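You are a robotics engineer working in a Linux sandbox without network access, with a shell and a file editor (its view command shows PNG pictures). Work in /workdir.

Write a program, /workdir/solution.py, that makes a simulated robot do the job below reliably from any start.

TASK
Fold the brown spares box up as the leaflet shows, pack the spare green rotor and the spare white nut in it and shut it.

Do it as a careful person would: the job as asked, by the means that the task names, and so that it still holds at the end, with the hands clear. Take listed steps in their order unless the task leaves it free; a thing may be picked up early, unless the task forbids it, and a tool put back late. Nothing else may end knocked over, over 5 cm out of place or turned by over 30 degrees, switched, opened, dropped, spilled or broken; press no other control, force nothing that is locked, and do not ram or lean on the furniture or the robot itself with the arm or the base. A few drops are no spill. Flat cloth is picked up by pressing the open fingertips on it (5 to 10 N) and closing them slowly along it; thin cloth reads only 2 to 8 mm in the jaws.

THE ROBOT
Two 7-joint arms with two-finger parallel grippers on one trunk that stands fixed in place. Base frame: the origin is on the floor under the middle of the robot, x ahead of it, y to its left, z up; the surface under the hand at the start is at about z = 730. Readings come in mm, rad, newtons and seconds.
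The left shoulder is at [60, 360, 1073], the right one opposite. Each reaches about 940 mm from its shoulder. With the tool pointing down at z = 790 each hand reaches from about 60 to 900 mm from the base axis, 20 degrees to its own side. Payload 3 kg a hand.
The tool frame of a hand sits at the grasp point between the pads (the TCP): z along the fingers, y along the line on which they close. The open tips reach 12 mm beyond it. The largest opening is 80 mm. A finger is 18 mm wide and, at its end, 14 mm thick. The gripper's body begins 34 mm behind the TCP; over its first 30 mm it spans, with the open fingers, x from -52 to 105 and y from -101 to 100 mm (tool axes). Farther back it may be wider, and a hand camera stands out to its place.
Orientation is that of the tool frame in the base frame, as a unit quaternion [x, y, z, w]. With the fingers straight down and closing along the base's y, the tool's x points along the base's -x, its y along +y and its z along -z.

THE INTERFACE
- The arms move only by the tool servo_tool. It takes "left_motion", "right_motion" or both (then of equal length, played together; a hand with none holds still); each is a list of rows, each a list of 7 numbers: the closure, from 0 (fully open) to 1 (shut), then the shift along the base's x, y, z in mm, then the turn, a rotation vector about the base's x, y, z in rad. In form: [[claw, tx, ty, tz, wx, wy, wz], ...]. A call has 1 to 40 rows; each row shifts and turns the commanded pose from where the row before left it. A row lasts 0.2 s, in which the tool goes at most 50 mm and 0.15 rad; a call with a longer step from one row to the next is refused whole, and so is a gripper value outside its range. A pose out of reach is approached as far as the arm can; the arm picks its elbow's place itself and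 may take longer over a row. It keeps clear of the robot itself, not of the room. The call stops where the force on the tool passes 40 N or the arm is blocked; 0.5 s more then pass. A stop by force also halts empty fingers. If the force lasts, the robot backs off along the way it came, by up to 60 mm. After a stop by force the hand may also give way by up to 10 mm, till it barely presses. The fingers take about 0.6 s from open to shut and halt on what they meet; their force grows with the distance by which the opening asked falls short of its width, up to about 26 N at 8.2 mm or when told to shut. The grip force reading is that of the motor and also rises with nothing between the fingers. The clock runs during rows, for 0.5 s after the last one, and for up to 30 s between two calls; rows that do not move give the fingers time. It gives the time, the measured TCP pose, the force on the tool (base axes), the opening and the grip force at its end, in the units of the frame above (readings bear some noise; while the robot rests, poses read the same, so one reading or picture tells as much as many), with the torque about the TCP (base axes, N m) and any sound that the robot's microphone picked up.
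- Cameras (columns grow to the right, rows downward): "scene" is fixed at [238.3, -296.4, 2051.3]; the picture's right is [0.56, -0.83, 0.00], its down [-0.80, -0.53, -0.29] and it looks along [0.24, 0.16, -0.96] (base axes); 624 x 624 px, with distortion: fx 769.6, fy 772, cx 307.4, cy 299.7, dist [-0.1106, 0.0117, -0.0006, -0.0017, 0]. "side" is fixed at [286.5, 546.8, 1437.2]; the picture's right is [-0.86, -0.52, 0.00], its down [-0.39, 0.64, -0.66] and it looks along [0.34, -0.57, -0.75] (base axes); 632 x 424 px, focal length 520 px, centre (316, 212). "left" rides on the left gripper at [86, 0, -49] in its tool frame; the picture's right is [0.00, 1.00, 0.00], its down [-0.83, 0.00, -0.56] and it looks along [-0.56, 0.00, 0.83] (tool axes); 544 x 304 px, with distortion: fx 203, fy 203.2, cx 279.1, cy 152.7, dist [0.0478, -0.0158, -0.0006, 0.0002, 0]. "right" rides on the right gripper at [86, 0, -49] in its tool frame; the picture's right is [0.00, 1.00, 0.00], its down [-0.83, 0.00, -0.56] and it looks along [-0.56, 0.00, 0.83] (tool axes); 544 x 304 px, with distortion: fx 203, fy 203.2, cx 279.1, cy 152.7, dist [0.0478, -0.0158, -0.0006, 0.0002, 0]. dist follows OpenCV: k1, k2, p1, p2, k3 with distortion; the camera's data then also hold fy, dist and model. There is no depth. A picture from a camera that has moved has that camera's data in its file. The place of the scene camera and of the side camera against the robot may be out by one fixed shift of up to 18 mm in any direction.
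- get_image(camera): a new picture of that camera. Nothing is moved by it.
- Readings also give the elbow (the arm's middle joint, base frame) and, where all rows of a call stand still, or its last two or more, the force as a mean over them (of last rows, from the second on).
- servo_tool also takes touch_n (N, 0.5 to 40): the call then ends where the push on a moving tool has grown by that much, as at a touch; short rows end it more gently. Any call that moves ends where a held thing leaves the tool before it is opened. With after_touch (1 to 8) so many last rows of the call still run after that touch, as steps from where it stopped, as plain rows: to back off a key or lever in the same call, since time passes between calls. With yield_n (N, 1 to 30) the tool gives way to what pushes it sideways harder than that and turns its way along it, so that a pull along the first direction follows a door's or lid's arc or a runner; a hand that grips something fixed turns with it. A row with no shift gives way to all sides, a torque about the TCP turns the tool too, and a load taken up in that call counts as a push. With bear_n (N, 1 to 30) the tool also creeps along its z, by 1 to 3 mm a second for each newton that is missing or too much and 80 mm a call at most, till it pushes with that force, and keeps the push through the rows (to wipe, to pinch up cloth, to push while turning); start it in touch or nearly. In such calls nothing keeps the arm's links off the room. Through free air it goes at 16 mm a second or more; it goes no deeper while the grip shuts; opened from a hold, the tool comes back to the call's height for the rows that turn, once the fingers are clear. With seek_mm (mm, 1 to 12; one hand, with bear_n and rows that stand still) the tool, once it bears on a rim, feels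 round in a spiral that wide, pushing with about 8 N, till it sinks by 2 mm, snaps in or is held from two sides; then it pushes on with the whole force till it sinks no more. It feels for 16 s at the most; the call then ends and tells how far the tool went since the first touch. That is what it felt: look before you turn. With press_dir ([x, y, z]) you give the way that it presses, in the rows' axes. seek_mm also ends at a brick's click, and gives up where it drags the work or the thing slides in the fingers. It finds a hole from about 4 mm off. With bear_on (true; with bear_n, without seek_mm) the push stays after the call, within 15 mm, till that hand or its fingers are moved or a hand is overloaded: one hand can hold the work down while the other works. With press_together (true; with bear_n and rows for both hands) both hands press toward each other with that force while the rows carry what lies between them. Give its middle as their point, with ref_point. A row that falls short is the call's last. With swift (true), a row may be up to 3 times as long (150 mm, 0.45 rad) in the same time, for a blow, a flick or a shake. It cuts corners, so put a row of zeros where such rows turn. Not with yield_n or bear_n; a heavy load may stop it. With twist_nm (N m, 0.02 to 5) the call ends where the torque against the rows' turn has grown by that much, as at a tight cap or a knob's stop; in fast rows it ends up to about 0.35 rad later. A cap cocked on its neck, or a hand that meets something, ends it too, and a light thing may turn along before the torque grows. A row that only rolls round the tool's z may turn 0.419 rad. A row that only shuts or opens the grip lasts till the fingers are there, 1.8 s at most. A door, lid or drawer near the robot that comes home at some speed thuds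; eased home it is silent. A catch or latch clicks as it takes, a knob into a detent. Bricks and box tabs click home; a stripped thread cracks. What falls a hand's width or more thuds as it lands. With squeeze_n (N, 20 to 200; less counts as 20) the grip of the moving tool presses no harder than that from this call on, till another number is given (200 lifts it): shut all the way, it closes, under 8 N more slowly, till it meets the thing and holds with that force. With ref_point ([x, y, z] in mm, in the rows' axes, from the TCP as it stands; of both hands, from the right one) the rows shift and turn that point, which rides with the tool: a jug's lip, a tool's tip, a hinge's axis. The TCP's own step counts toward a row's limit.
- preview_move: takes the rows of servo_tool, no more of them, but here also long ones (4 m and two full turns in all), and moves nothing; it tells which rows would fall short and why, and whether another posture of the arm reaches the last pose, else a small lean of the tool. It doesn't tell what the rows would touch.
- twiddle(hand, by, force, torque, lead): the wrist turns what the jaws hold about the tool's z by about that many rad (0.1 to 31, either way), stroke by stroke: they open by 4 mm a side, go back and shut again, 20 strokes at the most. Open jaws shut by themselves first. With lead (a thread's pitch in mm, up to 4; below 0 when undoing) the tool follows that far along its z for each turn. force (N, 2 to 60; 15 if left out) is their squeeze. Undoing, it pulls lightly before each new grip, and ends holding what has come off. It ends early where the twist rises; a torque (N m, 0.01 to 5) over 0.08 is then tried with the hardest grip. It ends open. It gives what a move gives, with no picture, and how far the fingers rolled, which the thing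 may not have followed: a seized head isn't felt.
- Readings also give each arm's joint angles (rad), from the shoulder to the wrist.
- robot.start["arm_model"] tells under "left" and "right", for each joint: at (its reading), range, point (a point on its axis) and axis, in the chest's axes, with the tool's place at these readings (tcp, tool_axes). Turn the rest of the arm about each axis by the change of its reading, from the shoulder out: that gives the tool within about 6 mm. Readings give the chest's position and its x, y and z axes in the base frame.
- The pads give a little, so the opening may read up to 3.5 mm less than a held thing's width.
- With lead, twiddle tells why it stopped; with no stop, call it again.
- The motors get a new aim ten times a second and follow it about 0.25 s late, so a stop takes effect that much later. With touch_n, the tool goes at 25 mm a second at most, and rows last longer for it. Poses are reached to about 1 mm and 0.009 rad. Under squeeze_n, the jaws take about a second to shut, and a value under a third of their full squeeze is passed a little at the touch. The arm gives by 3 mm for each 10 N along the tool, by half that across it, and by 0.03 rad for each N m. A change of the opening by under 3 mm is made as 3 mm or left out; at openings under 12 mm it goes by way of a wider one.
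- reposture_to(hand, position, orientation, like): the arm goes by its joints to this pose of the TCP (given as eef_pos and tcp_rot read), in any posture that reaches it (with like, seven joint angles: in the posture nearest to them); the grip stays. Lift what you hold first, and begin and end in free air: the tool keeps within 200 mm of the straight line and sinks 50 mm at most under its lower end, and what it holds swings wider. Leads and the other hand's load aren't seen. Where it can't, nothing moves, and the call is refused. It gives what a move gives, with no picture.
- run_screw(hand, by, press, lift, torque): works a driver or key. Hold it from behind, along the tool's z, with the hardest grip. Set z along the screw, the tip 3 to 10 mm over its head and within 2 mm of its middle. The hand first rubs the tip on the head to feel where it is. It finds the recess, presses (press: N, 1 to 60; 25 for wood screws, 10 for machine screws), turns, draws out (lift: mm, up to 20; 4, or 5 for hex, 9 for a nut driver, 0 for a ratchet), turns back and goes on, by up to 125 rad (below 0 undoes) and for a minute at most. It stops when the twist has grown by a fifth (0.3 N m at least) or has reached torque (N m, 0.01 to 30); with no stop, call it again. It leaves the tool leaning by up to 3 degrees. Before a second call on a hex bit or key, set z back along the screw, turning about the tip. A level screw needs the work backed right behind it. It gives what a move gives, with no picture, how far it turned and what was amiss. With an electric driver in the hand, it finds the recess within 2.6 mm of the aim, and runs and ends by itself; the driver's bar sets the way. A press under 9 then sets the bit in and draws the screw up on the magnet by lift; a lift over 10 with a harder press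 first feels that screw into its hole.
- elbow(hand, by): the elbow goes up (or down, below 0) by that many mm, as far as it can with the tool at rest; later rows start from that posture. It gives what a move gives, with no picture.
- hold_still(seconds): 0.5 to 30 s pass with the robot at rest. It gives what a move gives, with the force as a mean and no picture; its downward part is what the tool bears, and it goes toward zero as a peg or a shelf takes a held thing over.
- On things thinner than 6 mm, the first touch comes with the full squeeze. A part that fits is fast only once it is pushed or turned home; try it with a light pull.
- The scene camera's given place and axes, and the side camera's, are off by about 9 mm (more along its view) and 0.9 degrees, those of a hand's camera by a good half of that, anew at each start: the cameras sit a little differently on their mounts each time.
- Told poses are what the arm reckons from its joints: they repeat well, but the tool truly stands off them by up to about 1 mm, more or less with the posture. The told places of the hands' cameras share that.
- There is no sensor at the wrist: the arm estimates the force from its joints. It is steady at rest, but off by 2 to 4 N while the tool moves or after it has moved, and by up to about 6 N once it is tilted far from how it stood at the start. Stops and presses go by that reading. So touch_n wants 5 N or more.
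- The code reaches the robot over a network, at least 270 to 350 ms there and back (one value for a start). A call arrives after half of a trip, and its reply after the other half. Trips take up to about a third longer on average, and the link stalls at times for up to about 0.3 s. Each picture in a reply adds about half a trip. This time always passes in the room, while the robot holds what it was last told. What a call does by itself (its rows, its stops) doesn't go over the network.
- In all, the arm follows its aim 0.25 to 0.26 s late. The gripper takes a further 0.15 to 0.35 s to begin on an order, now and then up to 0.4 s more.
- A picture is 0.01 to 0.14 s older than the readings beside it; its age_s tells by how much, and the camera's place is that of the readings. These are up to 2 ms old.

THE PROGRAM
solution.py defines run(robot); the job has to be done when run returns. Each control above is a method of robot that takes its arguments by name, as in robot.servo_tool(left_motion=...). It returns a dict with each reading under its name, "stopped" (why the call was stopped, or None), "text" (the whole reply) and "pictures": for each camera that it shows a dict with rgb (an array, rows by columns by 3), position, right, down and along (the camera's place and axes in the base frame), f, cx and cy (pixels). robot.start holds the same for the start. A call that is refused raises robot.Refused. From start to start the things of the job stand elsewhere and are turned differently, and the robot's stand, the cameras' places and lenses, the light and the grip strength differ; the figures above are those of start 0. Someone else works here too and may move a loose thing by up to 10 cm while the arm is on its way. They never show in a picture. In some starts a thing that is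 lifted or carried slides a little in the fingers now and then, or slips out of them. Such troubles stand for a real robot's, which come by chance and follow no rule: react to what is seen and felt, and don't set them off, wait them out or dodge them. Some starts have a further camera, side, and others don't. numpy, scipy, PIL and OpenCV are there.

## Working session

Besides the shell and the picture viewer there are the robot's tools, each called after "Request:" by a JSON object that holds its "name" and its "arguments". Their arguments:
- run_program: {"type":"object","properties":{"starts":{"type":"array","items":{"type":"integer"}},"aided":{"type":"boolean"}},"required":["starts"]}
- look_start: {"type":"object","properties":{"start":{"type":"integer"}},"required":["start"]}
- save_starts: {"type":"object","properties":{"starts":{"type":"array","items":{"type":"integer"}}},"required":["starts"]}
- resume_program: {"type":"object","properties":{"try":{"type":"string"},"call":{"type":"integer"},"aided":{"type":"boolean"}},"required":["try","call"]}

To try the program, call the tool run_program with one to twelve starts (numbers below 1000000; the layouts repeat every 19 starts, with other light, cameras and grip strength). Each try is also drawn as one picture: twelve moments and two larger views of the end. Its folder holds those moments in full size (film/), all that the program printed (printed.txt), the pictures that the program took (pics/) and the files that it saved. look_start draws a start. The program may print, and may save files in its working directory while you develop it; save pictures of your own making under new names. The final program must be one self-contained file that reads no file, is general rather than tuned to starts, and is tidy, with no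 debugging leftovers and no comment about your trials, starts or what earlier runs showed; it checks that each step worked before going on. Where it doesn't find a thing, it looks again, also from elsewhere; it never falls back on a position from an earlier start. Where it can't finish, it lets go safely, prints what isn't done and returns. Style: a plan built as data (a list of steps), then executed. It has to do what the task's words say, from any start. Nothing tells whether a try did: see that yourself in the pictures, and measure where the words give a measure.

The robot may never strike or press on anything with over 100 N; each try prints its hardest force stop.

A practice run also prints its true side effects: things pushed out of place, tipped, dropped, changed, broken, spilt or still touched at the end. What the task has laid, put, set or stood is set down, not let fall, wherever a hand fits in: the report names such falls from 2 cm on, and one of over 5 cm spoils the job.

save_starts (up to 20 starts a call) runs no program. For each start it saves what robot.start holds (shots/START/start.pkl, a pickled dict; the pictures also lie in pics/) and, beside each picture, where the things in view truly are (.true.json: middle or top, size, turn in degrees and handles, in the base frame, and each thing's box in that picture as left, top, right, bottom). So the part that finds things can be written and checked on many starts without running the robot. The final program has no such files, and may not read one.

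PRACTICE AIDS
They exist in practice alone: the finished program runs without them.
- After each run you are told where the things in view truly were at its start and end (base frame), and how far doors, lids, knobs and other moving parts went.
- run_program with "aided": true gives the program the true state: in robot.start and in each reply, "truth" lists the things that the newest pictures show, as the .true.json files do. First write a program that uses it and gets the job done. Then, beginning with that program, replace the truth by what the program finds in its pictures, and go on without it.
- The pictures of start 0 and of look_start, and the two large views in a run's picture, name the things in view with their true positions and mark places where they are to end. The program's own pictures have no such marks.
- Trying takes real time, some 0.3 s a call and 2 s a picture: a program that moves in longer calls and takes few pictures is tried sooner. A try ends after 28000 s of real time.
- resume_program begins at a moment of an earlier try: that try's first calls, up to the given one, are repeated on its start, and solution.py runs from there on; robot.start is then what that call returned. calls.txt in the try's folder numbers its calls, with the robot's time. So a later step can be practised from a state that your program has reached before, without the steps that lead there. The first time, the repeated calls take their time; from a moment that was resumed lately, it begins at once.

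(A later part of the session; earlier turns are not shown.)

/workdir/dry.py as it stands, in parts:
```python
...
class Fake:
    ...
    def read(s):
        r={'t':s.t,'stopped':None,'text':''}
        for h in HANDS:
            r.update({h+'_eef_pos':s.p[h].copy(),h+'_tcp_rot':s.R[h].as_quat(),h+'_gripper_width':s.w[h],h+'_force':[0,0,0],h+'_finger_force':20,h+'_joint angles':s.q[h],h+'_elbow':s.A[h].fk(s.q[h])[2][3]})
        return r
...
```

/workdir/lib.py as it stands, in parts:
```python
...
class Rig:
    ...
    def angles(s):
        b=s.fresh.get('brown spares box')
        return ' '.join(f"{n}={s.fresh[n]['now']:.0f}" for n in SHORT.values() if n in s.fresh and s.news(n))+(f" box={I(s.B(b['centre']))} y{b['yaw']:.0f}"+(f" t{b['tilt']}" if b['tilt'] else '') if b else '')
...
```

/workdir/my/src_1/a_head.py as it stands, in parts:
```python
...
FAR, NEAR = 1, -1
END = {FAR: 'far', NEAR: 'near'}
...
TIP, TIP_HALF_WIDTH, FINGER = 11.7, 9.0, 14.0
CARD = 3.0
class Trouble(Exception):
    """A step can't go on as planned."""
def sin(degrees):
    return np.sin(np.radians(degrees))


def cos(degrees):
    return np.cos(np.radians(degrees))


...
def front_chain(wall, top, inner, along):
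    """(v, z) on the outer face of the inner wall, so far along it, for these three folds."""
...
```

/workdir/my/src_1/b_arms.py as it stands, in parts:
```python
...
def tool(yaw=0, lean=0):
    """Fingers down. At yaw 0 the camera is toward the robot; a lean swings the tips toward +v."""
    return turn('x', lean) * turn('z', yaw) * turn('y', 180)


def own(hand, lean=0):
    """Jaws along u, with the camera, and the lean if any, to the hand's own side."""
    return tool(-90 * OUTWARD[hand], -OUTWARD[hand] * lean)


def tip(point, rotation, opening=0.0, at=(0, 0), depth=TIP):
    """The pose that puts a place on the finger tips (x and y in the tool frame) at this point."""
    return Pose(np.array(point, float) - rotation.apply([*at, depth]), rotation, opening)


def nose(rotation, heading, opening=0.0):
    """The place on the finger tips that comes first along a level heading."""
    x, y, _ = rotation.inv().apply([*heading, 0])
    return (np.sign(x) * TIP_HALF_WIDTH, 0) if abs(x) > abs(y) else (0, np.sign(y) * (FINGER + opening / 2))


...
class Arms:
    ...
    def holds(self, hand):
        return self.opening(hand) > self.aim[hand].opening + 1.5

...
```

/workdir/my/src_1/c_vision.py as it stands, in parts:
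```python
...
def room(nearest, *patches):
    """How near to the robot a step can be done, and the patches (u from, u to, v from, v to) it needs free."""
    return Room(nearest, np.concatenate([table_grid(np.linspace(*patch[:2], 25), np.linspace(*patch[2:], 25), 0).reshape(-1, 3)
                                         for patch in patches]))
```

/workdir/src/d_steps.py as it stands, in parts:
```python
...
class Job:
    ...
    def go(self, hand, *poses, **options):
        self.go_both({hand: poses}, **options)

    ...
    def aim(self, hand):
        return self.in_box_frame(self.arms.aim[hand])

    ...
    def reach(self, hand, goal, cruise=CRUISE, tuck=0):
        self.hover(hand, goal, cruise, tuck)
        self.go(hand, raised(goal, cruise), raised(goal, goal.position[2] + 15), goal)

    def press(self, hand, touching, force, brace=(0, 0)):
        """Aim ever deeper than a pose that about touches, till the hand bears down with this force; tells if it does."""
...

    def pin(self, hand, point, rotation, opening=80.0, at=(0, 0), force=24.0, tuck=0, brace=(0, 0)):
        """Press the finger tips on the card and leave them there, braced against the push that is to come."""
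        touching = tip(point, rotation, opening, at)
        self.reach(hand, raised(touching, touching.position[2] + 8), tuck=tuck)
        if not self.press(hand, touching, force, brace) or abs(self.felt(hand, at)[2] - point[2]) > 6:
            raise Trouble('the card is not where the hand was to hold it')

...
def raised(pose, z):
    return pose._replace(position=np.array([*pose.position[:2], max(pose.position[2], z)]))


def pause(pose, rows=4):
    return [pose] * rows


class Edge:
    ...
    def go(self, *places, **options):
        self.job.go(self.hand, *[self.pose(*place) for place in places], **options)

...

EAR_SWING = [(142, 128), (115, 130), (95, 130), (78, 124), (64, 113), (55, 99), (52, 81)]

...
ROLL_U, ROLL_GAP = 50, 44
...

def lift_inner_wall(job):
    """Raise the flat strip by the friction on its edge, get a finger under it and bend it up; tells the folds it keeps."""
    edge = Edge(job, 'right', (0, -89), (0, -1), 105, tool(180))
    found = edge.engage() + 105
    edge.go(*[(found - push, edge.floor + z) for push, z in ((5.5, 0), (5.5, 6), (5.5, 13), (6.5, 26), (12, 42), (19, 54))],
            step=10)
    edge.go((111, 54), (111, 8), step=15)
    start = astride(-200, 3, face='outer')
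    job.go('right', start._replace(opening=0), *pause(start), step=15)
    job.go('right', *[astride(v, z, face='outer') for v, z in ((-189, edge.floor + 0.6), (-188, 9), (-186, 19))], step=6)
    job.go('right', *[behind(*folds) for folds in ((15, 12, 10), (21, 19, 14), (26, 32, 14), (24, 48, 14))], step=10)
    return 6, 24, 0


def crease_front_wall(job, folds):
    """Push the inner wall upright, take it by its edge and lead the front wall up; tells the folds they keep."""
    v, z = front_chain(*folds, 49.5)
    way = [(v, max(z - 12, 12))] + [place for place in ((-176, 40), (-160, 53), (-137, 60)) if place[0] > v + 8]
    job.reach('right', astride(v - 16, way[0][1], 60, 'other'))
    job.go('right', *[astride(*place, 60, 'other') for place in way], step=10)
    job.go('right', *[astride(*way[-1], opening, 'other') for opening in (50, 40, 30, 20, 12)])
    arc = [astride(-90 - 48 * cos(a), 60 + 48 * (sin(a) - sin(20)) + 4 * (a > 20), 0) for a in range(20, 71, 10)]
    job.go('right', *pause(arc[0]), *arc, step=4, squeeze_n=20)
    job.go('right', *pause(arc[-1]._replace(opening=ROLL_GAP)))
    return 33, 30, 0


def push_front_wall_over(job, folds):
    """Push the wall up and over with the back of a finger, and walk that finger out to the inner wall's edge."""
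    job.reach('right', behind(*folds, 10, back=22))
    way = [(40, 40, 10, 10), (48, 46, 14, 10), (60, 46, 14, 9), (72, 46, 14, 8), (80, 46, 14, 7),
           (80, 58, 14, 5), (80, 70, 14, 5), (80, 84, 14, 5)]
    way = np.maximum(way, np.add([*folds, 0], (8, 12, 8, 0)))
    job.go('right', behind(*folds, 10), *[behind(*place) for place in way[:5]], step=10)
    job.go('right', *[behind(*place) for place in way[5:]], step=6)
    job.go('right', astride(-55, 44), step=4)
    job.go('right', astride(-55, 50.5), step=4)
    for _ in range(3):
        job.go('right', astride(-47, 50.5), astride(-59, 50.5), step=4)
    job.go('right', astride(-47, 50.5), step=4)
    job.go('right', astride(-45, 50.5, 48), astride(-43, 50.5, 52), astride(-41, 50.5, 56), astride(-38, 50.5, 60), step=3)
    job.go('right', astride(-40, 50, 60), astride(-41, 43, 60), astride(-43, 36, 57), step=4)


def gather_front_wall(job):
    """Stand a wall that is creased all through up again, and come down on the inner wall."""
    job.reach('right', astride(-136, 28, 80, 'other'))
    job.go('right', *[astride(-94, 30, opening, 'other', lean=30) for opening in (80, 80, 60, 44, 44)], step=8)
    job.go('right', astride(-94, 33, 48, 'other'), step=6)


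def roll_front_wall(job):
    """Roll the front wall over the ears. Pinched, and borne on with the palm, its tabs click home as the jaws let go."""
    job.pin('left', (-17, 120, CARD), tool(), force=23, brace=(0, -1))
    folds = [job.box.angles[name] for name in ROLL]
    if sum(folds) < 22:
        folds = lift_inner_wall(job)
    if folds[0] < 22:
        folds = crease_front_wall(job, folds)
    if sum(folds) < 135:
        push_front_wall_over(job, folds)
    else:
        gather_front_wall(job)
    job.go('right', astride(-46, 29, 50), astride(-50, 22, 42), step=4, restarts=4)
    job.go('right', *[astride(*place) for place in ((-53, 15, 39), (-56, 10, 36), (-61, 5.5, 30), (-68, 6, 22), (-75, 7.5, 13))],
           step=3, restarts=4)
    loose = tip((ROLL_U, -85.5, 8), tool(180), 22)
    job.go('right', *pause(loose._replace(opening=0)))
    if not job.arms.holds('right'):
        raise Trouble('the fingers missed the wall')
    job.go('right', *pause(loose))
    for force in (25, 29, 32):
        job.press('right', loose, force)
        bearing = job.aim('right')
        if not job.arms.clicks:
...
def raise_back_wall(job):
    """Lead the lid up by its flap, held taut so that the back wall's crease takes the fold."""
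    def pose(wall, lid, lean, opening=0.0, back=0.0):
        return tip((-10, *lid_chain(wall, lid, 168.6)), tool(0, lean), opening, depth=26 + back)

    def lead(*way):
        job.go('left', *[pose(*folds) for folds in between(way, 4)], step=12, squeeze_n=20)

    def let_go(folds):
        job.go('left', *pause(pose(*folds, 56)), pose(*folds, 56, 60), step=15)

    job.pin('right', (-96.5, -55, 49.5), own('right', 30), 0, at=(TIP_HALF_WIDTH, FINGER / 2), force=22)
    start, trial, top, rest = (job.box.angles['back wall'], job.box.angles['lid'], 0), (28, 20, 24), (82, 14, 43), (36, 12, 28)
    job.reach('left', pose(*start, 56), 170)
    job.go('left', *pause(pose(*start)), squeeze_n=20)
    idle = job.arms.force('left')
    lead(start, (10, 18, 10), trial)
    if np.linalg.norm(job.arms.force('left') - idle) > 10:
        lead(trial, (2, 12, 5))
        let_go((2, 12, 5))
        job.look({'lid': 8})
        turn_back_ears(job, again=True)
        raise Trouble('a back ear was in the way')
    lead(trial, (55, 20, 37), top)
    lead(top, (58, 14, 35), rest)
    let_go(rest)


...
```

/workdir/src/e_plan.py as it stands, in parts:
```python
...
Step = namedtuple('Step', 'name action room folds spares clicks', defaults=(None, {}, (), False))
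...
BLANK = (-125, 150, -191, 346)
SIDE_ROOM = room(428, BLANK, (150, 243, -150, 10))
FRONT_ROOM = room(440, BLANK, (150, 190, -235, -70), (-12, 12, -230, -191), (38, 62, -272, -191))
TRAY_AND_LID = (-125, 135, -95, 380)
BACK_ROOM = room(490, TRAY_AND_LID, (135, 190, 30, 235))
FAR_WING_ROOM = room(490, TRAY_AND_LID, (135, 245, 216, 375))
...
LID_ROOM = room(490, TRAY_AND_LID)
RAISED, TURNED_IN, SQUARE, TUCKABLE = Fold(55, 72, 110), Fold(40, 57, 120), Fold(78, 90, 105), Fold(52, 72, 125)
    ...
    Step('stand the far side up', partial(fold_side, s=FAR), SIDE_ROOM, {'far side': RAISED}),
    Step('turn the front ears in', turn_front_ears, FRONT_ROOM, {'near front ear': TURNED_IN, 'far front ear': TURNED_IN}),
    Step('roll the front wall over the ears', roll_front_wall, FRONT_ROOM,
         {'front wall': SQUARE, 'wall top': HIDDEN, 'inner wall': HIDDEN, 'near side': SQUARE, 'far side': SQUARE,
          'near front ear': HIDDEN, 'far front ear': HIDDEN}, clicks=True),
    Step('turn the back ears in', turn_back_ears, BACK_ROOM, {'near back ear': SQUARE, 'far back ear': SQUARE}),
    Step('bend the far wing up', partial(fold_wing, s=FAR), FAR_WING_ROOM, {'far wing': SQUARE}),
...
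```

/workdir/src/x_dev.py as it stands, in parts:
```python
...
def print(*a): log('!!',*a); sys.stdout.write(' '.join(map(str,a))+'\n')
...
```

View /workdir/my/leafs.png

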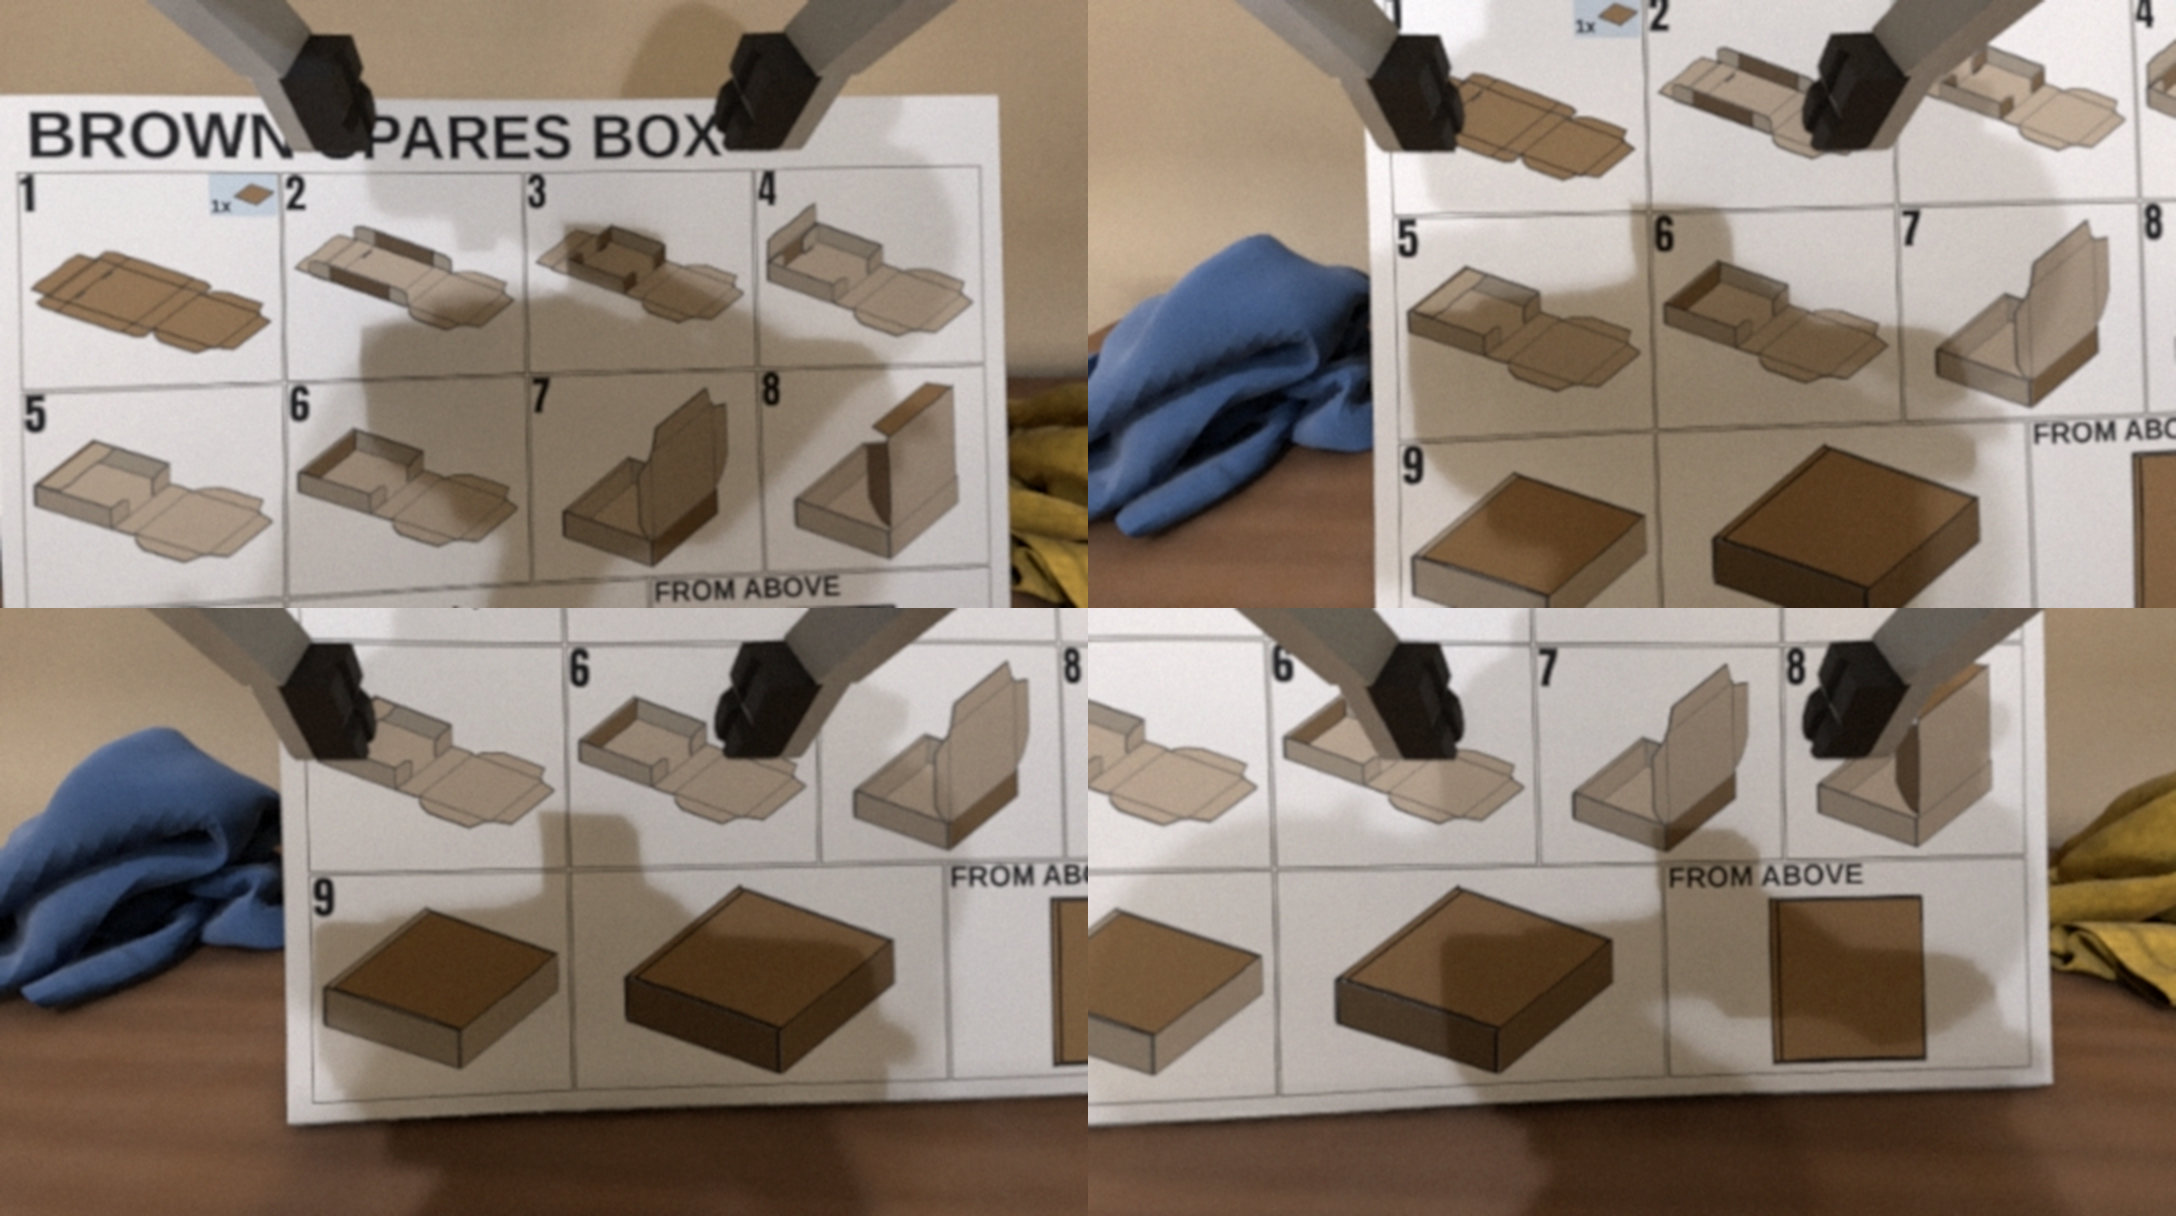

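```bash
cd /workdir; sed -n 22,52p card.py | cut -c1-220; f(){ awk '/^== roll/{p=1} p' runs/$1*/log.txt | grep -v "reposture\|engage" | sed -E 's/push_front_wall_over/push/; s/gather_front_wall/gather/; s/crease_front_wall/crease/; s/roll_front_wall/roll/; s/lift_inner_wall/lift/; s/stopped in row ([0-9]+) \((.)[a-z]* hand\): the force on the tool passed its limit at/STOP\1\2/' | sed -n "$2p" | cut -c1-150; }; f 096_start40 16,44
```

```text
    T={}
    for n,(par,H,o,_) in PANELS.items():
        if par is None: T[n]=(np.eye(3),np.zeros(3)); continue
        R0,t0=T[par]; H=np.array([*H,ZH]); R=rodr(np.array([o[1],-o[0],0.]),np.radians(ang.get(n,0)))
        T[n]=(R0@R,t0+R0@(H-R@H))
    return T
def _fill(P,d=5):
    import cv2
    P=np.array(P,float); out=[]
    for a,b in zip(P,np.roll(P,-1,0)): out+=list(np.linspace(a,b,int(np.linalg.norm(b-a)/2.5)+2))
    lo,hi=P.min(0),P.max(0)
    out+=[(u,v) for u in np.arange(lo[0],hi[0],d) for v in np.arange(lo[1],hi[1],d) if cv2.pointPolygonTest(P.astype('f4'),(u,v),False)>0]
    return np.c_[np.array(out),np.full(len(out),ZH)]
PTS={n:_fill(p[3]) for n,p in PANELS.items()}
def cloud(ang):
    T=frames(ang); return {n:PTS[n]@T[n][0].T+T[n][1] for n in PANELS}
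def clearance(ang,p,R,w,lim=3):
    from kin import hand_boxes,sdf
    B=hand_boxes(w); names=['tip','tip','fing','fing','body','body','cube','cam','wrist']; out={}
    for n,P in cloud(ang).items():
        Q=(P-p)@R; Q=Q[np.abs(Q).max(1)<170]
        if not len(Q): continue
        for b,k in zip(B,names):
            if k=='tip' and n=='base': continue
            d=sdf(Q,[b]).min()-1.5
            if d<lim: out[k+'-'+n]=min(d,out.get(k+'-'+n,9))
    return out
[228] hover  R 49,-107,125 e -1,0,0 F -1,0,0 w44.0 |
[231] reach  R 50,-212,78 e 0,0,0 F 0,-1,2 w44.0 |
[235] push  R 49,-98,93 e -1,-1,1 F 1,-4,4 w43.8 | FW=82 WT=53 IW=6 RF=99 LS=65 LF=98
[237] push  R 49,-78,70 e -1,4,6 F -3,3,14 w44.5 | FW=92 WT=67 IW=12 RS=78 RF=127 LS=79 LF=125
[239] push  R 49,-76,67 e -1,1,11 F -9,-5,27 w43.5 | FW=94 RS=82 RF=132 LS=82 LF=130
[240] push  R 49,-76,67 e -1,1,5 F -2,0,13 w44.0 | WT=68
[242] push  R 50,-78,68 e 0,3,5 F 0,5,11 w44.5 | FW=91 WT=72 RF=128 LF=126 box=2,-1 y0
[244] push  R 50,-79,67 e 0,2,4 F 1,4,9 w44.5 | FW=88 WT=77 RS=84 RF=124 LS=84 LF=122 box=2,-1 y0
[246] push  R 50,-80,66 e 0,1,4 F 1,4,7 w44.2 | FW=83 WT=84 IW=11 RS=86 RF=113 LS=86 LF=109 box=2,-1 y0
[248] push  R 50,-70,64 e 0,-1,2 F 1,-4,5 w43.8 | FW=91 WT=81 IW=8 RS=88 RF=117 LS=88 LF=103 box=2,-1 y0
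[251] push  R 50,-69,64 e 0,-1,1 F 0,-4,4 w60.0 | RF=109 LF=95 box=2,-1 y0
[253] push  R 50,-71,53 e 0,1,6 F -2,-3,13 w56.5 | FW=87 WT=91 IW=15 RS=92 RF=102 LF=91 box=2,-1 y0
[255] roll  R 49,-71,35 e -1,0,1 F -1,0,5 w44.2 | WT=89 IW=42 RS=89 RF=90
[257] roll  R 49,-81,20 e -1,1,1 F 1,4,2 w23.0 | IW=73 box=1,-2 y0
[259] roll  R 48,-85,21 e -2,1,1 F -2,1,4 w15.5 | FW=90 WT=73 IW=98 box=0,-2 y-0
[262] roll  R 49,-86,21 e -1,0,1 F -1,-1,1 w21.5 | WT=70 IW=109 box=0,-2 y-0
[263] press  R 49,-86,19 e 1,1,9 F -3,-3,21 w21.5 | box=0,-2 y-0 R:body-WT-0 R:body-IW-0
[264] press  (l F 3,2,25) R 49,-86,19 e 1,1,11 F -4,-2,25 w21.5 | box=0,-2 y-0 R:body-WT-0 R:body-IW-0
[267] roll  R 48,-87,19 e 1,0,11 F -2,-3,25 w10.5 | box=0,-2 y-0 R:body-WT-0 R:body-IW-0
[269] roll  R 48,-87,19 e 1,1,10 F -1,-2,22 w22.5 | box=0,-2 y-0 R:body-WT-0 R:body-IW-0
[270] roll  R 49,-86,20 e -1,-1,0 F -1,0,1 w22.5 | box=0,-2 y-0
[272] press  R 49,-86,20 e 2,1,10 F 0,0,18 w22.5 | box=0,-2 y-0 R:body-WT-0 R:body-IW-0
[273] press  R 49,-86,20 e 3,2,14 F -1,-1,29 w22.5 | box=0,-2 y-0 R:body-WT-0 R:body-IW-0
[276] roll  R 49,-87,19 e 3,1,14 F -1,-2,30 w10.5 | box=0,-2 y-0 R:body-WT-0 R:body-IW-0
[278] roll  R 49,-87,19 e 3,1,12 F 0,-1,25 w22.5 | box=0,-2 y-0 R:body-WT-0 R:body-IW-0
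[279] roll  R 50,-86,21 e 0,-1,1 F -1,1,1 w22.5 | box=0,-2 y-0
[281] press  R 50,-87,19 e 2,1,10 F 0,1,20 w22.5 | box=0,-2 y-0 R:body-WT-0 R:body-IW-0
[282] press  R 50,-87,19 e 3,2,15 F 0,0,30 w22.5 | box=0,-2 y-0 R:body-WT-0 R:body-IW-0
[285] roll  R 49,-87,19 e 3,1,15 F 0,-2,31 w10.5 | box=0,-2 y-0 R:body-WT-0 R:body-IW-0
```

```bash
cd /workdir; cat > my/A <<'E'
#!/usr/bin/env python3
# my/A t0 t1 try names...: exact true angles
import sys,glob,pickle,numpy as np
d=sorted(glob.glob('/workdir/runs/'+sys.argv[3]+'*'))[-1]
N={'FW':'front wall','WT':'wall top','IW':'inner wall','LS':'left side','RS':'right side','LF':'left front ear','RF':'right front ear','LB':'left back ear','RB':'right back ear','BW':'back wall','LID':'lid','FL':'lid flap'}
f=open(d+'/data.pkl','rb'); T={}
while True:
    try: r,aim,w=pickle.load(f)
    except EOFError: break
    for t in r.get('truth') or []: T[t['name']]=t
    if float(sys.argv[1])<=r['t']<=float(sys.argv[2]):
        print(f"{r['t']:.0f}",w[:6],*[f"{k}={T['brown spares box '+N[k]]['now']}" for k in sys.argv[4:]],'w',r['right_gripper_width'],r['right_finger_force'],'z',round(r['right_eef_pos'][2]-730,1))
E
chmod +x my/A; my/A 256 272 096_start40 FW WT IW LS RS LF RF; echo; my/A 389 399 094 FW WT IW LS RS LF RF; echo; my/A 276 300 096_start41 FW WT IW LS RS LF RF;  echo; my/A 276 290 096_start43 FW WT IW LS RS LF RF; sed -n '/def hand_boxes/,/return/p' kin.py | cut -c1-260
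```

```text
257 roll_f FW=88.7 WT=89.5 IW=72.6 LS=89.1 RS=89.1 LF=89.5 RF=89.5 w 23.0 15.6 z 20.2
259 roll_f FW=89.5 WT=72.9 IW=98.4 LS=88.2 RS=88.2 LF=90.2 RF=90.2 w 15.5 17.9 z 20.6
262 roll_f FW=89.8 WT=69.7 IW=108.6 LS=88.3 RS=88.3 LF=89.6 RF=89.6 w 21.5 0.1 z 21.0
263 press FW=89.8 WT=69.7 IW=108.5 LS=88.3 RS=88.3 LF=89.6 RF=89.6 w 21.5 0.1 z 19.3
264 press FW=89.8 WT=69.8 IW=108.4 LS=88.3 RS=88.3 LF=89.6 RF=89.6 w 21.5 0.1 z 19.3
267 roll_f FW=89.8 WT=69.8 IW=108.5 LS=88.3 RS=88.3 LF=89.6 RF=89.6 w 10.5 18.7 z 19.4
269 roll_f FW=89.8 WT=69.7 IW=108.5 LS=88.3 RS=88.3 LF=89.6 RF=89.6 w 22.5 0.0 z 19.4
270 roll_f FW=89.8 WT=69.7 IW=108.5 LS=88.3 RS=88.3 LF=89.6 RF=89.6 w 22.5 0.1 z 19.6
272 press FW=89.8 WT=69.8 IW=108.4 LS=88.3 RS=88.3 LF=89.6 RF=89.6 w 22.5 0.2 z 19.5

390 roll_f FW=88.7 WT=79.7 IW=87.6 LS=90.1 RS=88.5 LF=89.5 RF=89.5 w 18.5 16.4 z 21.1
392 roll_f FW=89.9 WT=70.9 IW=109.2 LS=90.1 RS=88.3 LF=89.6 RF=89.8 w 9.4 17.0 z 21.4
394 roll_f FW=89.5 WT=77.6 IW=101.4 LS=90.0 RS=88.6 LF=89.6 RF=89.6 w 22.3 0.0 z 21.5
396 press FW=89.5 WT=82.1 IW=97.0 LS=90.0 RS=88.8 LF=89.6 RF=89.6 w 22.3 0.1 z 17.2
397 press FW=89.5 WT=89.6 IW=89.6 LS=90.0 RS=89.2 LF=89.6 RF=89.6 w 22.3 0.1 z 16.5
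398 roll_f FW=89.4 WT=89.6 IW=89.5 LS=90.0 RS=89.2 LF=89.6 RF=89.6 w 22.3 0.1 z 19.6

278 roll_f FW=88.7 WT=92.0 IW=68.8 LS=89.4 RS=89.4 LF=89.5 RF=89.5 w 24.7 10.3 z 19.7
279 roll_f FW=88.7 WT=90.7 IW=70.8 LS=89.2 RS=89.2 LF=89.5 RF=89.5 w 24.2 11.0 z 19.7
281 roll_f FW=89.2 WT=72.2 IW=100.3 LS=88.2 RS=88.2 LF=89.7 RF=89.7 w 15.0 11.2 z 20.3
283 roll_f FW=89.9 WT=71.3 IW=108.8 LS=88.4 RS=88.4 LF=89.7 RF=89.7 w 9.4 16.1 z 20.0
285 roll_f FW=89.8 WT=69.7 IW=108.6 LS=88.3 RS=88.3 LF=89.6 RF=89.6 w 22.4 0.1 z 20.3
287 press FW=89.7 WT=69.8 IW=108.4 LS=88.3 RS=88.3 LF=89.6 RF=89.6 w 22.4 0.2 z 19.4
288 press FW=89.7 WT=69.9 IW=108.3 LS=88.3 RS=88.3 LF=89.6 RF=89.6 w 22.4 0.1 z 19.4
290 roll_f FW=89.7 WT=78.8 IW=101.6 LS=88.7 RS=88.7 LF=89.6 RF=89.6 w 9.4 19.8 z 18.5
292 roll_f FW=89.4 WT=81.8 IW=97.2 LS=88.8 RS=88.8 LF=89.6 RF=89.6 w 22.4 0.1 z 18.4
294 roll_f FW=89.4 WT=81.9 IW=97.2 LS=88.8 RS=88.8 LF=89.6 RF=89.6 w 22.4 0.0 z 19.3
296 lift_o FW=89.4 WT=81.9 IW=97.2 LS=88.8 RS=88.8 LF=89.6 RF=89.6 w 22.4 0.0 z 124.4

276 roll_f FW=89.8 WT=69.6 IW=108.7 LS=88.3 RS=88.3 LF=89.6 RF=89.6 w 22.2 0.0 z 19.5
278 press FW=89.7 WT=69.8 IW=108.4 LS=88.3 RS=88.3 LF=89.6 RF=89.6 w 22.2 0.1 z 19.4
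280 roll_f FW=89.8 WT=69.7 IW=108.6 LS=88.3 RS=88.3 LF=89.6 RF=89.6 w 10.4 18.9 z 19.4
282 roll_f FW=89.7 WT=69.7 IW=108.6 LS=88.3 RS=88.3 LF=89.6 RF=89.6 w 22.4 0.2 z 19.4
283 roll_f FW=89.8 WT=69.7 IW=108.7 LS=88.3 RS=88.3 LF=89.6 RF=89.6 w 22.4 0.1 z 19.6
284 press FW=89.8 WT=69.7 IW=108.5 LS=88.3 RS=88.3 LF=89.6 RF=89.6 w 22.4 0.1 z 19.5
285 press FW=89.8 WT=69.8 IW=108.5 LS=88.3 RS=88.3 LF=89.6 RF=89.6 w 22.4 0.1 z 19.5
288 roll_f FW=90.4 WT=68.8 IW=109.5 LS=88.3 RS=88.3 LF=90.2 RF=90.3 w 10.1 19.3 z 19.2
289 roll_f FW=89.7 WT=69.8 IW=108.7 LS=88.3 RS=88.3 LF=89.6 RF=89.6 w 22.0 0.2 z 19.0
def hand_boxes(w=0.):
    """(lo,hi) boxes in the tool frame"""
    g=w/2
    B=[((-9,g,-8),(9,g+14,11.7)),((-9,-g-14,-8),(9,-g,11.7)),
       ((-10.5,g,-34),(10.5,g+26,-8)),((-10.5,-g-26,-34),(10.5,-g,-8)),
       ((-22,-101,-50),(22,100,-34)),((-32,-103,-112),(32,101,-50)),
       ((-52,-22,-93),(-29,22,-49)),((30,-22,-70),(105,22,-38)),
       ((-40,-40,-160),(40,40,-100))]
    return [(np.array(a,float),np.array(b,float)) for a,b in B]
```

```bash
cd /workdir; sed -n '/^def roll_front_wall/,/^def fold_wing/p' my/src_1/d_steps.py | tail -22; for r in 088_start13 088_start7 084_start18; do echo $r; grep -B4 -A2 "click" runs/$r*/log.txt | grep -v "^>>" | head -8 | cut -c1-140; done
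```

```text
    job.go(hand, outer(-189, 2), outer(-188, 10), outer(-186, 20), step=6)
    job.go(hand, *[behind(*folds) for folds in ((15, 12, 10), (21, 19, 14), (28, 32, 14))], step=10)
    job.go(hand, *[behind(*folds) for folds in ((35, 44, 14), (48, 46, 14), (60, 46, 14))], step=10)
    job.go(hand, *[behind(*folds) for folds in ((72, 46, 14), (80, 46, 14))], step=10)
    job.go(hand, *[behind(80, top, 14) for top in (58, 70, 84)], step=6)
    job.go(hand, inner(-55, 44), step=4)
    job.go(hand, inner(-55, 50.5), step=4)
    for _ in range(3):
        job.go(hand, inner(-47, 50.5), inner(-59, 50.5), step=4)
    job.go(hand, inner(-47, 50.5), step=4)
    job.go(hand, inner(-45, 50.5, 48), inner(-43, 50.5, 52), inner(-41, 50.5, 56), inner(-38, 50.5, 60), step=3)
    job.go(hand, inner(-40, 50, 60), inner(-41, 43, 60), inner(-43, 36, 57), step=4)
    job.go(hand, inner(-46, 29, 50), inner(-50, 22, 42), step=4, restarts=4)
    job.go(hand, inner(-53, 15, 39), inner(-56, 10, 36), inner(-61, 5.5, 30), inner(-68, 6, 22), inner(-75, 7.5, 13), step=3,
           restarts=4)
    job.go(hand, *pause(tip((u, -85.5, 8), rotation), 5))
    job.go(hand, *pause(tip((u, -85, 8), rotation, 24), 5), tip((u, -85, 70), rotation, 24))
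    job.go(hand, *pause(tip((u, -84, 70), rotation)), tip((u, -84, 57), rotation))
    job.go(hand, tip((u, -84, 40), rotation), step=2)


def fold_wing(job, s):
088_start13
[55] lift_off  L -123,127,126 e -1,0,1 F -1,-1,0 R 53,-24,125 e 0,0,0 F -4,-1,0 | box=2,0 y-1
  reposture
  reposture
[61] stand_back  L 0,300,191 e 0,0,0 F -2,-1,0 R 0,-140,192 e 0,0,0 F -1,1,0 | box=2,0 y-1
  reposture
[69] reach  R 55,-23,25 e 0,0,0 F -2,1,1 |
--
[104] lift_off  L -125,127,124 e -1,0,-1 F -2,-1,0 R 52,-24,125 e 0,1,0 F -2,0,0 |
088_start7
[53] lift_off  L -125,127,125 e -1,0,0 F 0,-1,-2 R 51,-24,125 e 0,0,0 F -2,1,1 |
  reposture
  reposture
[58] stand_back  L 0,300,192 e 0,0,0 F 0,0,0 R 0,-140,192 e 0,0,0 F -1,2,1 |
  reposture
[66] reach  R 55,-23,25 e 0,0,0 F 1,1,3 |
--
[98] lift_off  L -123,128,126 e 0,1,1 F 0,-1,0 R 52,-24,126 e 0,0,0 F -1,3,2 |
084_start18
[54] lift_off  L 53,106,125 e -1,0,0 F 0,-3,1 R -124,-47,125 e 0,0,0 F 1,2,0 | box=2,1 y1
  reposture
  reposture
[61] stand_back  L 0,300,192 e 0,0,0 F 1,-1,4 R 0,-140,192 e 0,0,0 F 1,3,0 | box=2,1 y1
== stand the far side up
== slide to 510,20 [-31, -31, -20]
--
[80] lift_off  L -88,283,192 e 0,-1,0 F 1,0,1 R -96,-20,125 e 0,0,0 F -1,1,-2 w60.1 |
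```

```bash
cd /workdir; for r in 088_start13 088_start7 084_start18; do echo $r; grep -B2 -A1 "heard: click" runs/$r*/log.txt | cut -c1-130; done; for r in 096_start43 096_start41; do echo $r; grep -B2 -A1 "heard: click" runs/$r*/log.txt | cut -c1-130; done; grep -l "heard: click" runs/09[0-3]*/log.txt
```

```text
088_start13
[366] press  R 50,-86,20 e 3,1,10 F 0,0,19 w9.2 |
[367] press  R 50,-86,20 e 4,2,17 F -1,-2,34 w9.2 | WT=79
[370] roll_front_wall  R 48,-85,17 e 3,3,14 F 2,0,28 w22.4 heard: click, click | WT=90 IW=89 R:body-FW-0 R:body-WT-0 R:body-IW-0
[371] roll_front_wall  R 49,-85,20 e -1,1,0 F -2,1,-1 w22.4 |
088_start7
  reposture
[425] reach  R 50,-96,40 e 0,0,0 F -1,1,2 |
[428] gather_front_wall  R 49,-81,51 e -1,0,0 F -2,2,2 w44.4 heard: click, click | ELBOW-447
[430] gather_front_wall  R 50,-71,45 e 0,-1,0 F -2,2,2 w48.3 |
084_start18
[252] roll_front_wall  R 50,-85,83 e 0,0,1 F -1,3,-1 w24.3 | WT=76 IW=103
[254] roll_front_wall  R 50,-84,70 e 0,0,1 F -2,0,0 |
[257] roll_front_wall  R 50,-82,63 e 0,2,11 F -9,-1,25 heard: click, click | FW=90 WT=89 IW=90
[259] lift_off  L -20,202,125 e 0,0,0 F 2,2,1 R 50,-84,125 e 0,0,0 F 0,1,1 |
096_start43
[292] press  R 49,-85,19 e 2,2,9 F 0,0,22 w22.0 | R:body-WT-0 R:body-IW-0
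[293] press  R 49,-85,19 e 3,3,13 F -2,1,30 w22.0 | R:body-WT-0 R:body-IW-0
[296] roll_front_wall  R 49,-85,18 e 3,3,12 F 3,3,24 w9.3 heard: click, click | WT=82 IW=99
[298] roll_front_wall  R 49,-85,17 e 3,3,10 F 3,4,23 w22.4 | WT=86 IW=93 R:body-WT-0 R:body-IW-0
096_start41
[288] press  R 48,-84,19 e 2,3,11 F -1,2,27 w22.4 | box=6,3 y1 R:body-WT-0 R:body-IW-0
[290] roll_front_wall  R 48,-82,18 e 1,5,10 F 1,5,24 w9.4 | WT=79 IW=102 box=6,3 y1 R:body-WT-0 R:body-IW-0
[292] roll_front_wall  R 48,-83,18 e 2,4,9 F 2,6,20 w22.4 heard: click, click | WT=82 IW=97 box=6,3 y1
[294] roll_front_wall  R 50,-86,19 e 0,-1,0 F 0,-2,3 w22.4 | box=6,3 y1
```

```bash
cd /workdir; rm -rf my/src_2; cp -r src my/src_2; python3 - <<'E'
p='src/d_steps.py'; s=open(p).read()
def rep(a,b):
    global s
    assert s.count(a)==1,(s.count(a),a); s=s.replace(a,b)
rep('''force=24.0, tuck=0, brace=(0, 0)):
        """Press the finger tips on the card and leave them there, braced against the push that is to come."""
        touching = tip(point, rotation, opening, at)
        self.reach(hand, raised(touching, touching.position[2] + 8), tuck=tuck)
''','''force=24.0, tuck=0, brace=(0, 0), via=(0, 0, 8)):
        """Press the finger tips on the card and leave them there, braced against the push that is to come."""
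        touching = tip(point, rotation, opening, at)
        self.reach(hand, touching._replace(position=touching.position + via), tuck=tuck)
        self.go(hand, touching, step=3.5)
''')
a=s.index('EAR_SWING ='); b=s.index('def lift_inner_wall')
s=s[:a]+'''EAR_SWING = [(142, 128), (115, 130), (95, 130), (78, 124), (64, 113), (55, 99)]
EAR_HALF_WAY = EAR_SWING + [(52, 81)]
EAR_RIGHT_ROUND = EAR_SWING + [(52, 73), (58, 55), (68, 50), (77, 50)]


def swing_ears(job, hand, where, way, enough):
    """Push each ear that isn't far enough in round with the shut fingers, along a level way, and come back."""
    def pose(u, v, z=35):
        return tip((s * u, -v if where == 'front' else v, z), own(hand))
    for s in (NEAR, FAR):
        angle = job.box.angles[f'{END[s]} {where} ear']
        if angle < enough:
            start, *onward = way[2 * (angle > 40):]
            job.reach(hand, pose(*start))
            job.go(hand, *[pose(*place) for place in onward], step=12)
            job.go(hand, *[pose(*place) for place in way[-2:4:-1]], pose(58, 125), pose(60, 132, 90), step=15)


def hold_sides(job, force):
    """Pin the back wall; on the way the palm bears the back ears down and outward, which pulls the sides upright."""
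    job.pin('left', (0, 122, CARD), own('left'), 40, force=force, brace=(0, -1), via=(0, -20, 14))


def turn_back_ears(job):
    job.pin('right', (0, -120, CARD), own('right'), force=17)
    swing_ears(job, 'left', 'back', EAR_HALF_WAY, 45)


def turn_front_ears(job):
    hold_sides(job, 17)
    swing_ears(job, 'right', 'front', EAR_RIGHT_ROUND, 80)


def square_back_ears(job, enough=78):
    job.pin('right', (0, -86, 51), own('right', 10), force=15)
    swing_ears(job, 'left', 'back', EAR_RIGHT_ROUND, enough)


ROLL = ('front wall', 'wall top', 'inner wall')


def astride(v, z, opening=44, face='inner', lean=0):
    """The jaws across the front wall; the place is that of a face of the finger on the lid's side, or of the other one."""
    side = np.sign(nose(tool(180), (0, 1))[1])
    offset = {'outer': opening / 2 + FINGER, 'inner': opening / 2, 'other': -opening / 2}[face]
    return tip((0, v, z), tool(180, lean), opening, (0, side * offset))


def behind(wall, top, inner, below=5, back=0, opening=44):
    """The back of a finger on the inner wall, so far below its edge."""
    steep = wall + top + inner < 90
    place = front_chain(wall, top, inner, 49.5) - (0, below) if steep else front_chain(wall, top, inner, 49.5 - below)
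    return astride(*(place + 2 * np.array([cos(wall), -sin(wall)]) - (back, 0)), opening, 'outer')


'''+s[b:]
rep("opening=ROLL_GAP)))\n    return 33, 30, 0","opening=44)))\n    return 29, 27, 0")
a=s.index('def push_front_wall_over'); b=s.index('def gather_front_wall')
s=s[:a]+'''def push_front_wall_over(job, folds):
    """Push the wall up against the sides and the inner wall over, and walk that finger out to its edge."""
    job.reach('right', behind(*folds, 10, back=22, opening=64))
    way = [(40, 32, 6, 10), (55, 36, 7, 10), (72, 40, 8, 9), (88, 44, 10, 8), (90, 55, 13, 7), (90, 67, 13, 6), (90, 78, 13, 5)]
    way = np.maximum(way, np.add([*folds, 0], (8, 5, 5, 0)))
    job.go('right', *[behind(*place, opening=64) for place in ((*folds, 10), *way)], step=8)
    job.go('right', astride(-47, 44, 62), astride(-43, 36, 57), step=4)


'''+s[b:]
rep("""    job.pin('left', (-17, 120, CARD), tool(), force=23, brace=(0, -1))
""","""    hold_sides(job, 24)
""")
a=s.index("    loose = tip((ROLL_U"); b=s.index('def fold_wing')
s=s[:a]+'''    lock_front_wall(job)


'''+s[b:]
rep('''def roll_front_wall(job):
    """Roll the front wall over the ears. Pinched, and borne on with the palm, its tabs click home as the jaws let go."""
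''','''def lock_front_wall(job):
    """A pinch brings the tabs over their slots, and the palm on the wall's top pushes them in till they click."""
    pinched, loose = (tip((0, -85.5, 8), tool(180), opening) for opening in (0, 22))
    for force in (28, 31, 33):
        job.go('right', *pause(pinched))
        if not job.arms.holds('right'):
            raise Trouble('the fingers missed the wall')
        job.press('right', pinched, force)
        bearing = job.aim('right')._replace(opening=loose.opening)
        job.go('right', *[raised(bearing, bearing.position[2] + rise) for rise in (1, 1.2, 1.4, 1.6)])
        job.go('right', loose, step=5)
        job.press('right', loose, force)
        job.go('right', loose, step=5)
        if job.arms.clicks:
            return


def roll_front_wall(job):
    """Roll the front wall over the ears, from however far it is creased by now."""
''')
rep("turn_back_ears(job, again=True)","square_back_ears(job, enough=180)")
open(p,'w').write(s)
p='src/e_plan.py'; s=open(p).read()
rep("(-12, 12, -230, -191), (38, 62, -272, -191))","(-12, 12, -272, -191))")
rep("BACK_ROOM = room(490, TRAY_AND_LID, (135, 190, 30, 235))","BACK_ROOM = room(440, BLANK, (135, 190, 30, 235))")
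rep("""    Step('turn the front ears in', turn_front_ears, FRONT_ROOM, {'near front ear': TURNED_IN, 'far front ear': TURNED_IN}),
""","""    Step('turn the back ears in', turn_back_ears, BACK_ROOM, {'near back ear': TURNED_IN, 'far back ear': TURNED_IN}),
    Step('turn the front ears in', turn_front_ears, FRONT_ROOM, {'near front ear': SQUARE, 'far front ear': SQUARE}),
""")
rep("Step('turn the back ears in', turn_back_ears, BACK_ROOM, {'near back ear': SQUARE","Step('square the back ears', square_back_ears, LID_ROOM, {'near back ear': SQUARE")
open(p,'w').write(s)
E
./B; grep -n "ROLL_" src/*.py; cat dry.py | head -70 | cut -c1-220
```

```text
"""kinematic dry run of the steps: arm gap, hand gap, elbows, reach, hand-card clearance"""
import numpy; numpy.set_printoptions(precision=0,suppress=True,linewidth=200)
import sys,pickle,numpy as np,traceback
sys.path.insert(0,'/workdir')
import kin,card
src=''.join(open(f'/workdir/src/{p}.py').read() for p in ('a_head','b_arms','c_vision','d_steps','e_plan','dev'))
exec(compile(src,'sol','exec'))
import os
SPLAY=float(os.environ.get('SP',SPLAY))
st=pickle.load(open('/workdir/shots/0/start.pkl','rb'))
def swivel(A,q,p,R,d):
    pc,Rc,P,Ax=A.fk(q); J=A.jac(pc,P,Ax); J[3:]*=300; n=np.linalg.svd(J)[2][-1]
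    if (A.fk(q+1e-3*n)[2][3]-P[3])[1]*d<0: n=-n
    return A.ik(p,R,q+0.06*n,n=2)[0]
import os
EL={'left':float(os.environ.get('EL',520)),'right':float(os.environ.get('ER',-400))}
class Fake:
    def posture(s):
        for h in HANDS:
            for i in range(80):
                e=EL[h]-s.A[h].fk(s.q[h])[2][3][1]
                if abs(e)<8: break
                s.q[h]=swivel(s.A[h],s.q[h],s.p[h],s.R[h].as_matrix(),np.sign(e))
    def __init__(s):
        s.start=st; s.A=Dev.arms; s.q={h:np.array(st[h+'_joint angles']) for h in HANDS}
        s.p={h:np.array(st[h+'_eef_pos'],float) for h in HANDS}; s.R={h:Rotation.from_quat(st[h+'_tcp_rot']) for h in HANDS}; s.w={h:80. for h in HANDS}; s.t=0; s.reset()
    def reset(s): s.worst={'gap':(999,''),'hand':(999,''),'reach':(0,''),'elbowR':(0,''),'elbowL':(0,''),'lim':(9,''),'sink':(0,'')}
    def read(s):
        r={'t':s.t,'stopped':None,'text':''}
        for h in HANDS:
            r.update({h+'_eef_pos':s.p[h].copy(),h+'_tcp_rot':s.R[h].as_quat(),h+'_gripper_width':s.w[h],h+'_force':[0,0,0],h+'_finger_force':20,h+'_joint angles':s.q[h],h+'_elbow':s.A[h].fk(s.q[h])[2][3]})
        return r
    Refused=KeyError
    def upd(s,key,v,low,note):
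        if (v<s.worst[key][0]) if low else (v>s.worst[key][0]): s.worst[key]=(v,note)
    def reposture_to(s,hand,position,orientation,like):
        where='fly'+hand[0]+'<'+[f for f in traceback.extract_stack()[:-1] if f.name not in('fly','hover','reach','<listcomp>')][-1].name
        h=hand; q0=s.q[h]; p0=s.p[h]; p1=np.array(position); q1=np.array(like); s.t+=2.5
        s.upd('reach',np.linalg.norm(s.A[h].fk(q1)[0]-p1),False,where)
        for k in np.linspace(0,1,9):
            s.q[h]=q0+(q1-q0)*k; p,R,P,_=s.A[h].fk(s.q[h]); s.p[h]=p; s.R[h]=Rotation.from_matrix(R)
            g,nm=kin.arm_gap(s.A,s.q); s.upd('gap',g,True,where+':'+nm); s.upd('elbow'+h[0].upper(),abs(P[3][1]),False,where)
            s.upd('sink',min(p0[2],p1[2])-p[2],False,where)
            if np.linalg.norm(s.p['left']-s.p['right'])<260: s.upd('hand',kin.hand_gap(*[(s.p[h],s.R[h].as_matrix(),s.w[h]) for h in HANDS]),True,where)
        if '-f' in sys.argv: print('   ',where.ljust(16),p1,np.degrees(q1),P[3])
        s.p[h]=p1; s.R[h]=Rotation.from_quat(orientation)
        return s.read()
    def elbow(s,**k): return s.read()
    def servo_tool(s,**k):
        f=[f for f in traceback.extract_stack()[:-1] if f.name not in('go','go_both','play','<listcomp>')][-1]; where=f.name
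        hs=[h for h in HANDS if h+'_motion' in k]; n=len(k[hs[0]+'_motion']); s.t+=0.2*n+0.9
        def upd(key,v,low,note=''):
            if (v<s.worst[key][0]) if low else (v>s.worst[key][0]): s.worst[key]=(v,where+note)
        for i in range(n):
            for h in hs:
                row=k[h+'_motion'][i]; s.p[h]=s.p[h]+row[1:4]; s.R[h]=Rotation.from_rotvec(row[4:])*s.R[h]; s.w[h]=80*(1-row[0])
                s.q[h],e=s.A[h].ik(s.p[h],s.R[h].as_matrix(),s.q[h],n=8); upd('reach',e,False,h[0])
                room=np.minimum(s.q[h]-s.A[h].lim[:,0],s.A[h].lim[:,1]-s.q[h]); upd('lim',room.min()*57,True,f'{h[0]}{room.argmin()+1}')
                upd('elbow'+h[0].upper(),abs(s.A[h].fk(s.q[h])[2][3][1]),False)
            if i%2==0 or i==n-1:
                g,nm=kin.arm_gap(s.A,s.q)
                for h in hs:
                    for j in range(12):
                        if g>8: break
                        q2={**s.q,h:swivel(s.A[h],s.q[h],s.p[h],s.R[h].as_matrix(),OUTWARD[h])}; g2,n2=kin.arm_gap(s.A,q2)
                        if g2<=g: break
                        s.q,g,nm=q2,g2,n2
                upd('gap',g,True,':'+nm)
                if np.linalg.norm(s.p['left']-s.p['right'])<260: upd('hand',kin.hand_gap(*[(s.p[h],s.R[h].as_matrix(),s.w[h]) for h in HANDS]),True)
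        return s.read()
```

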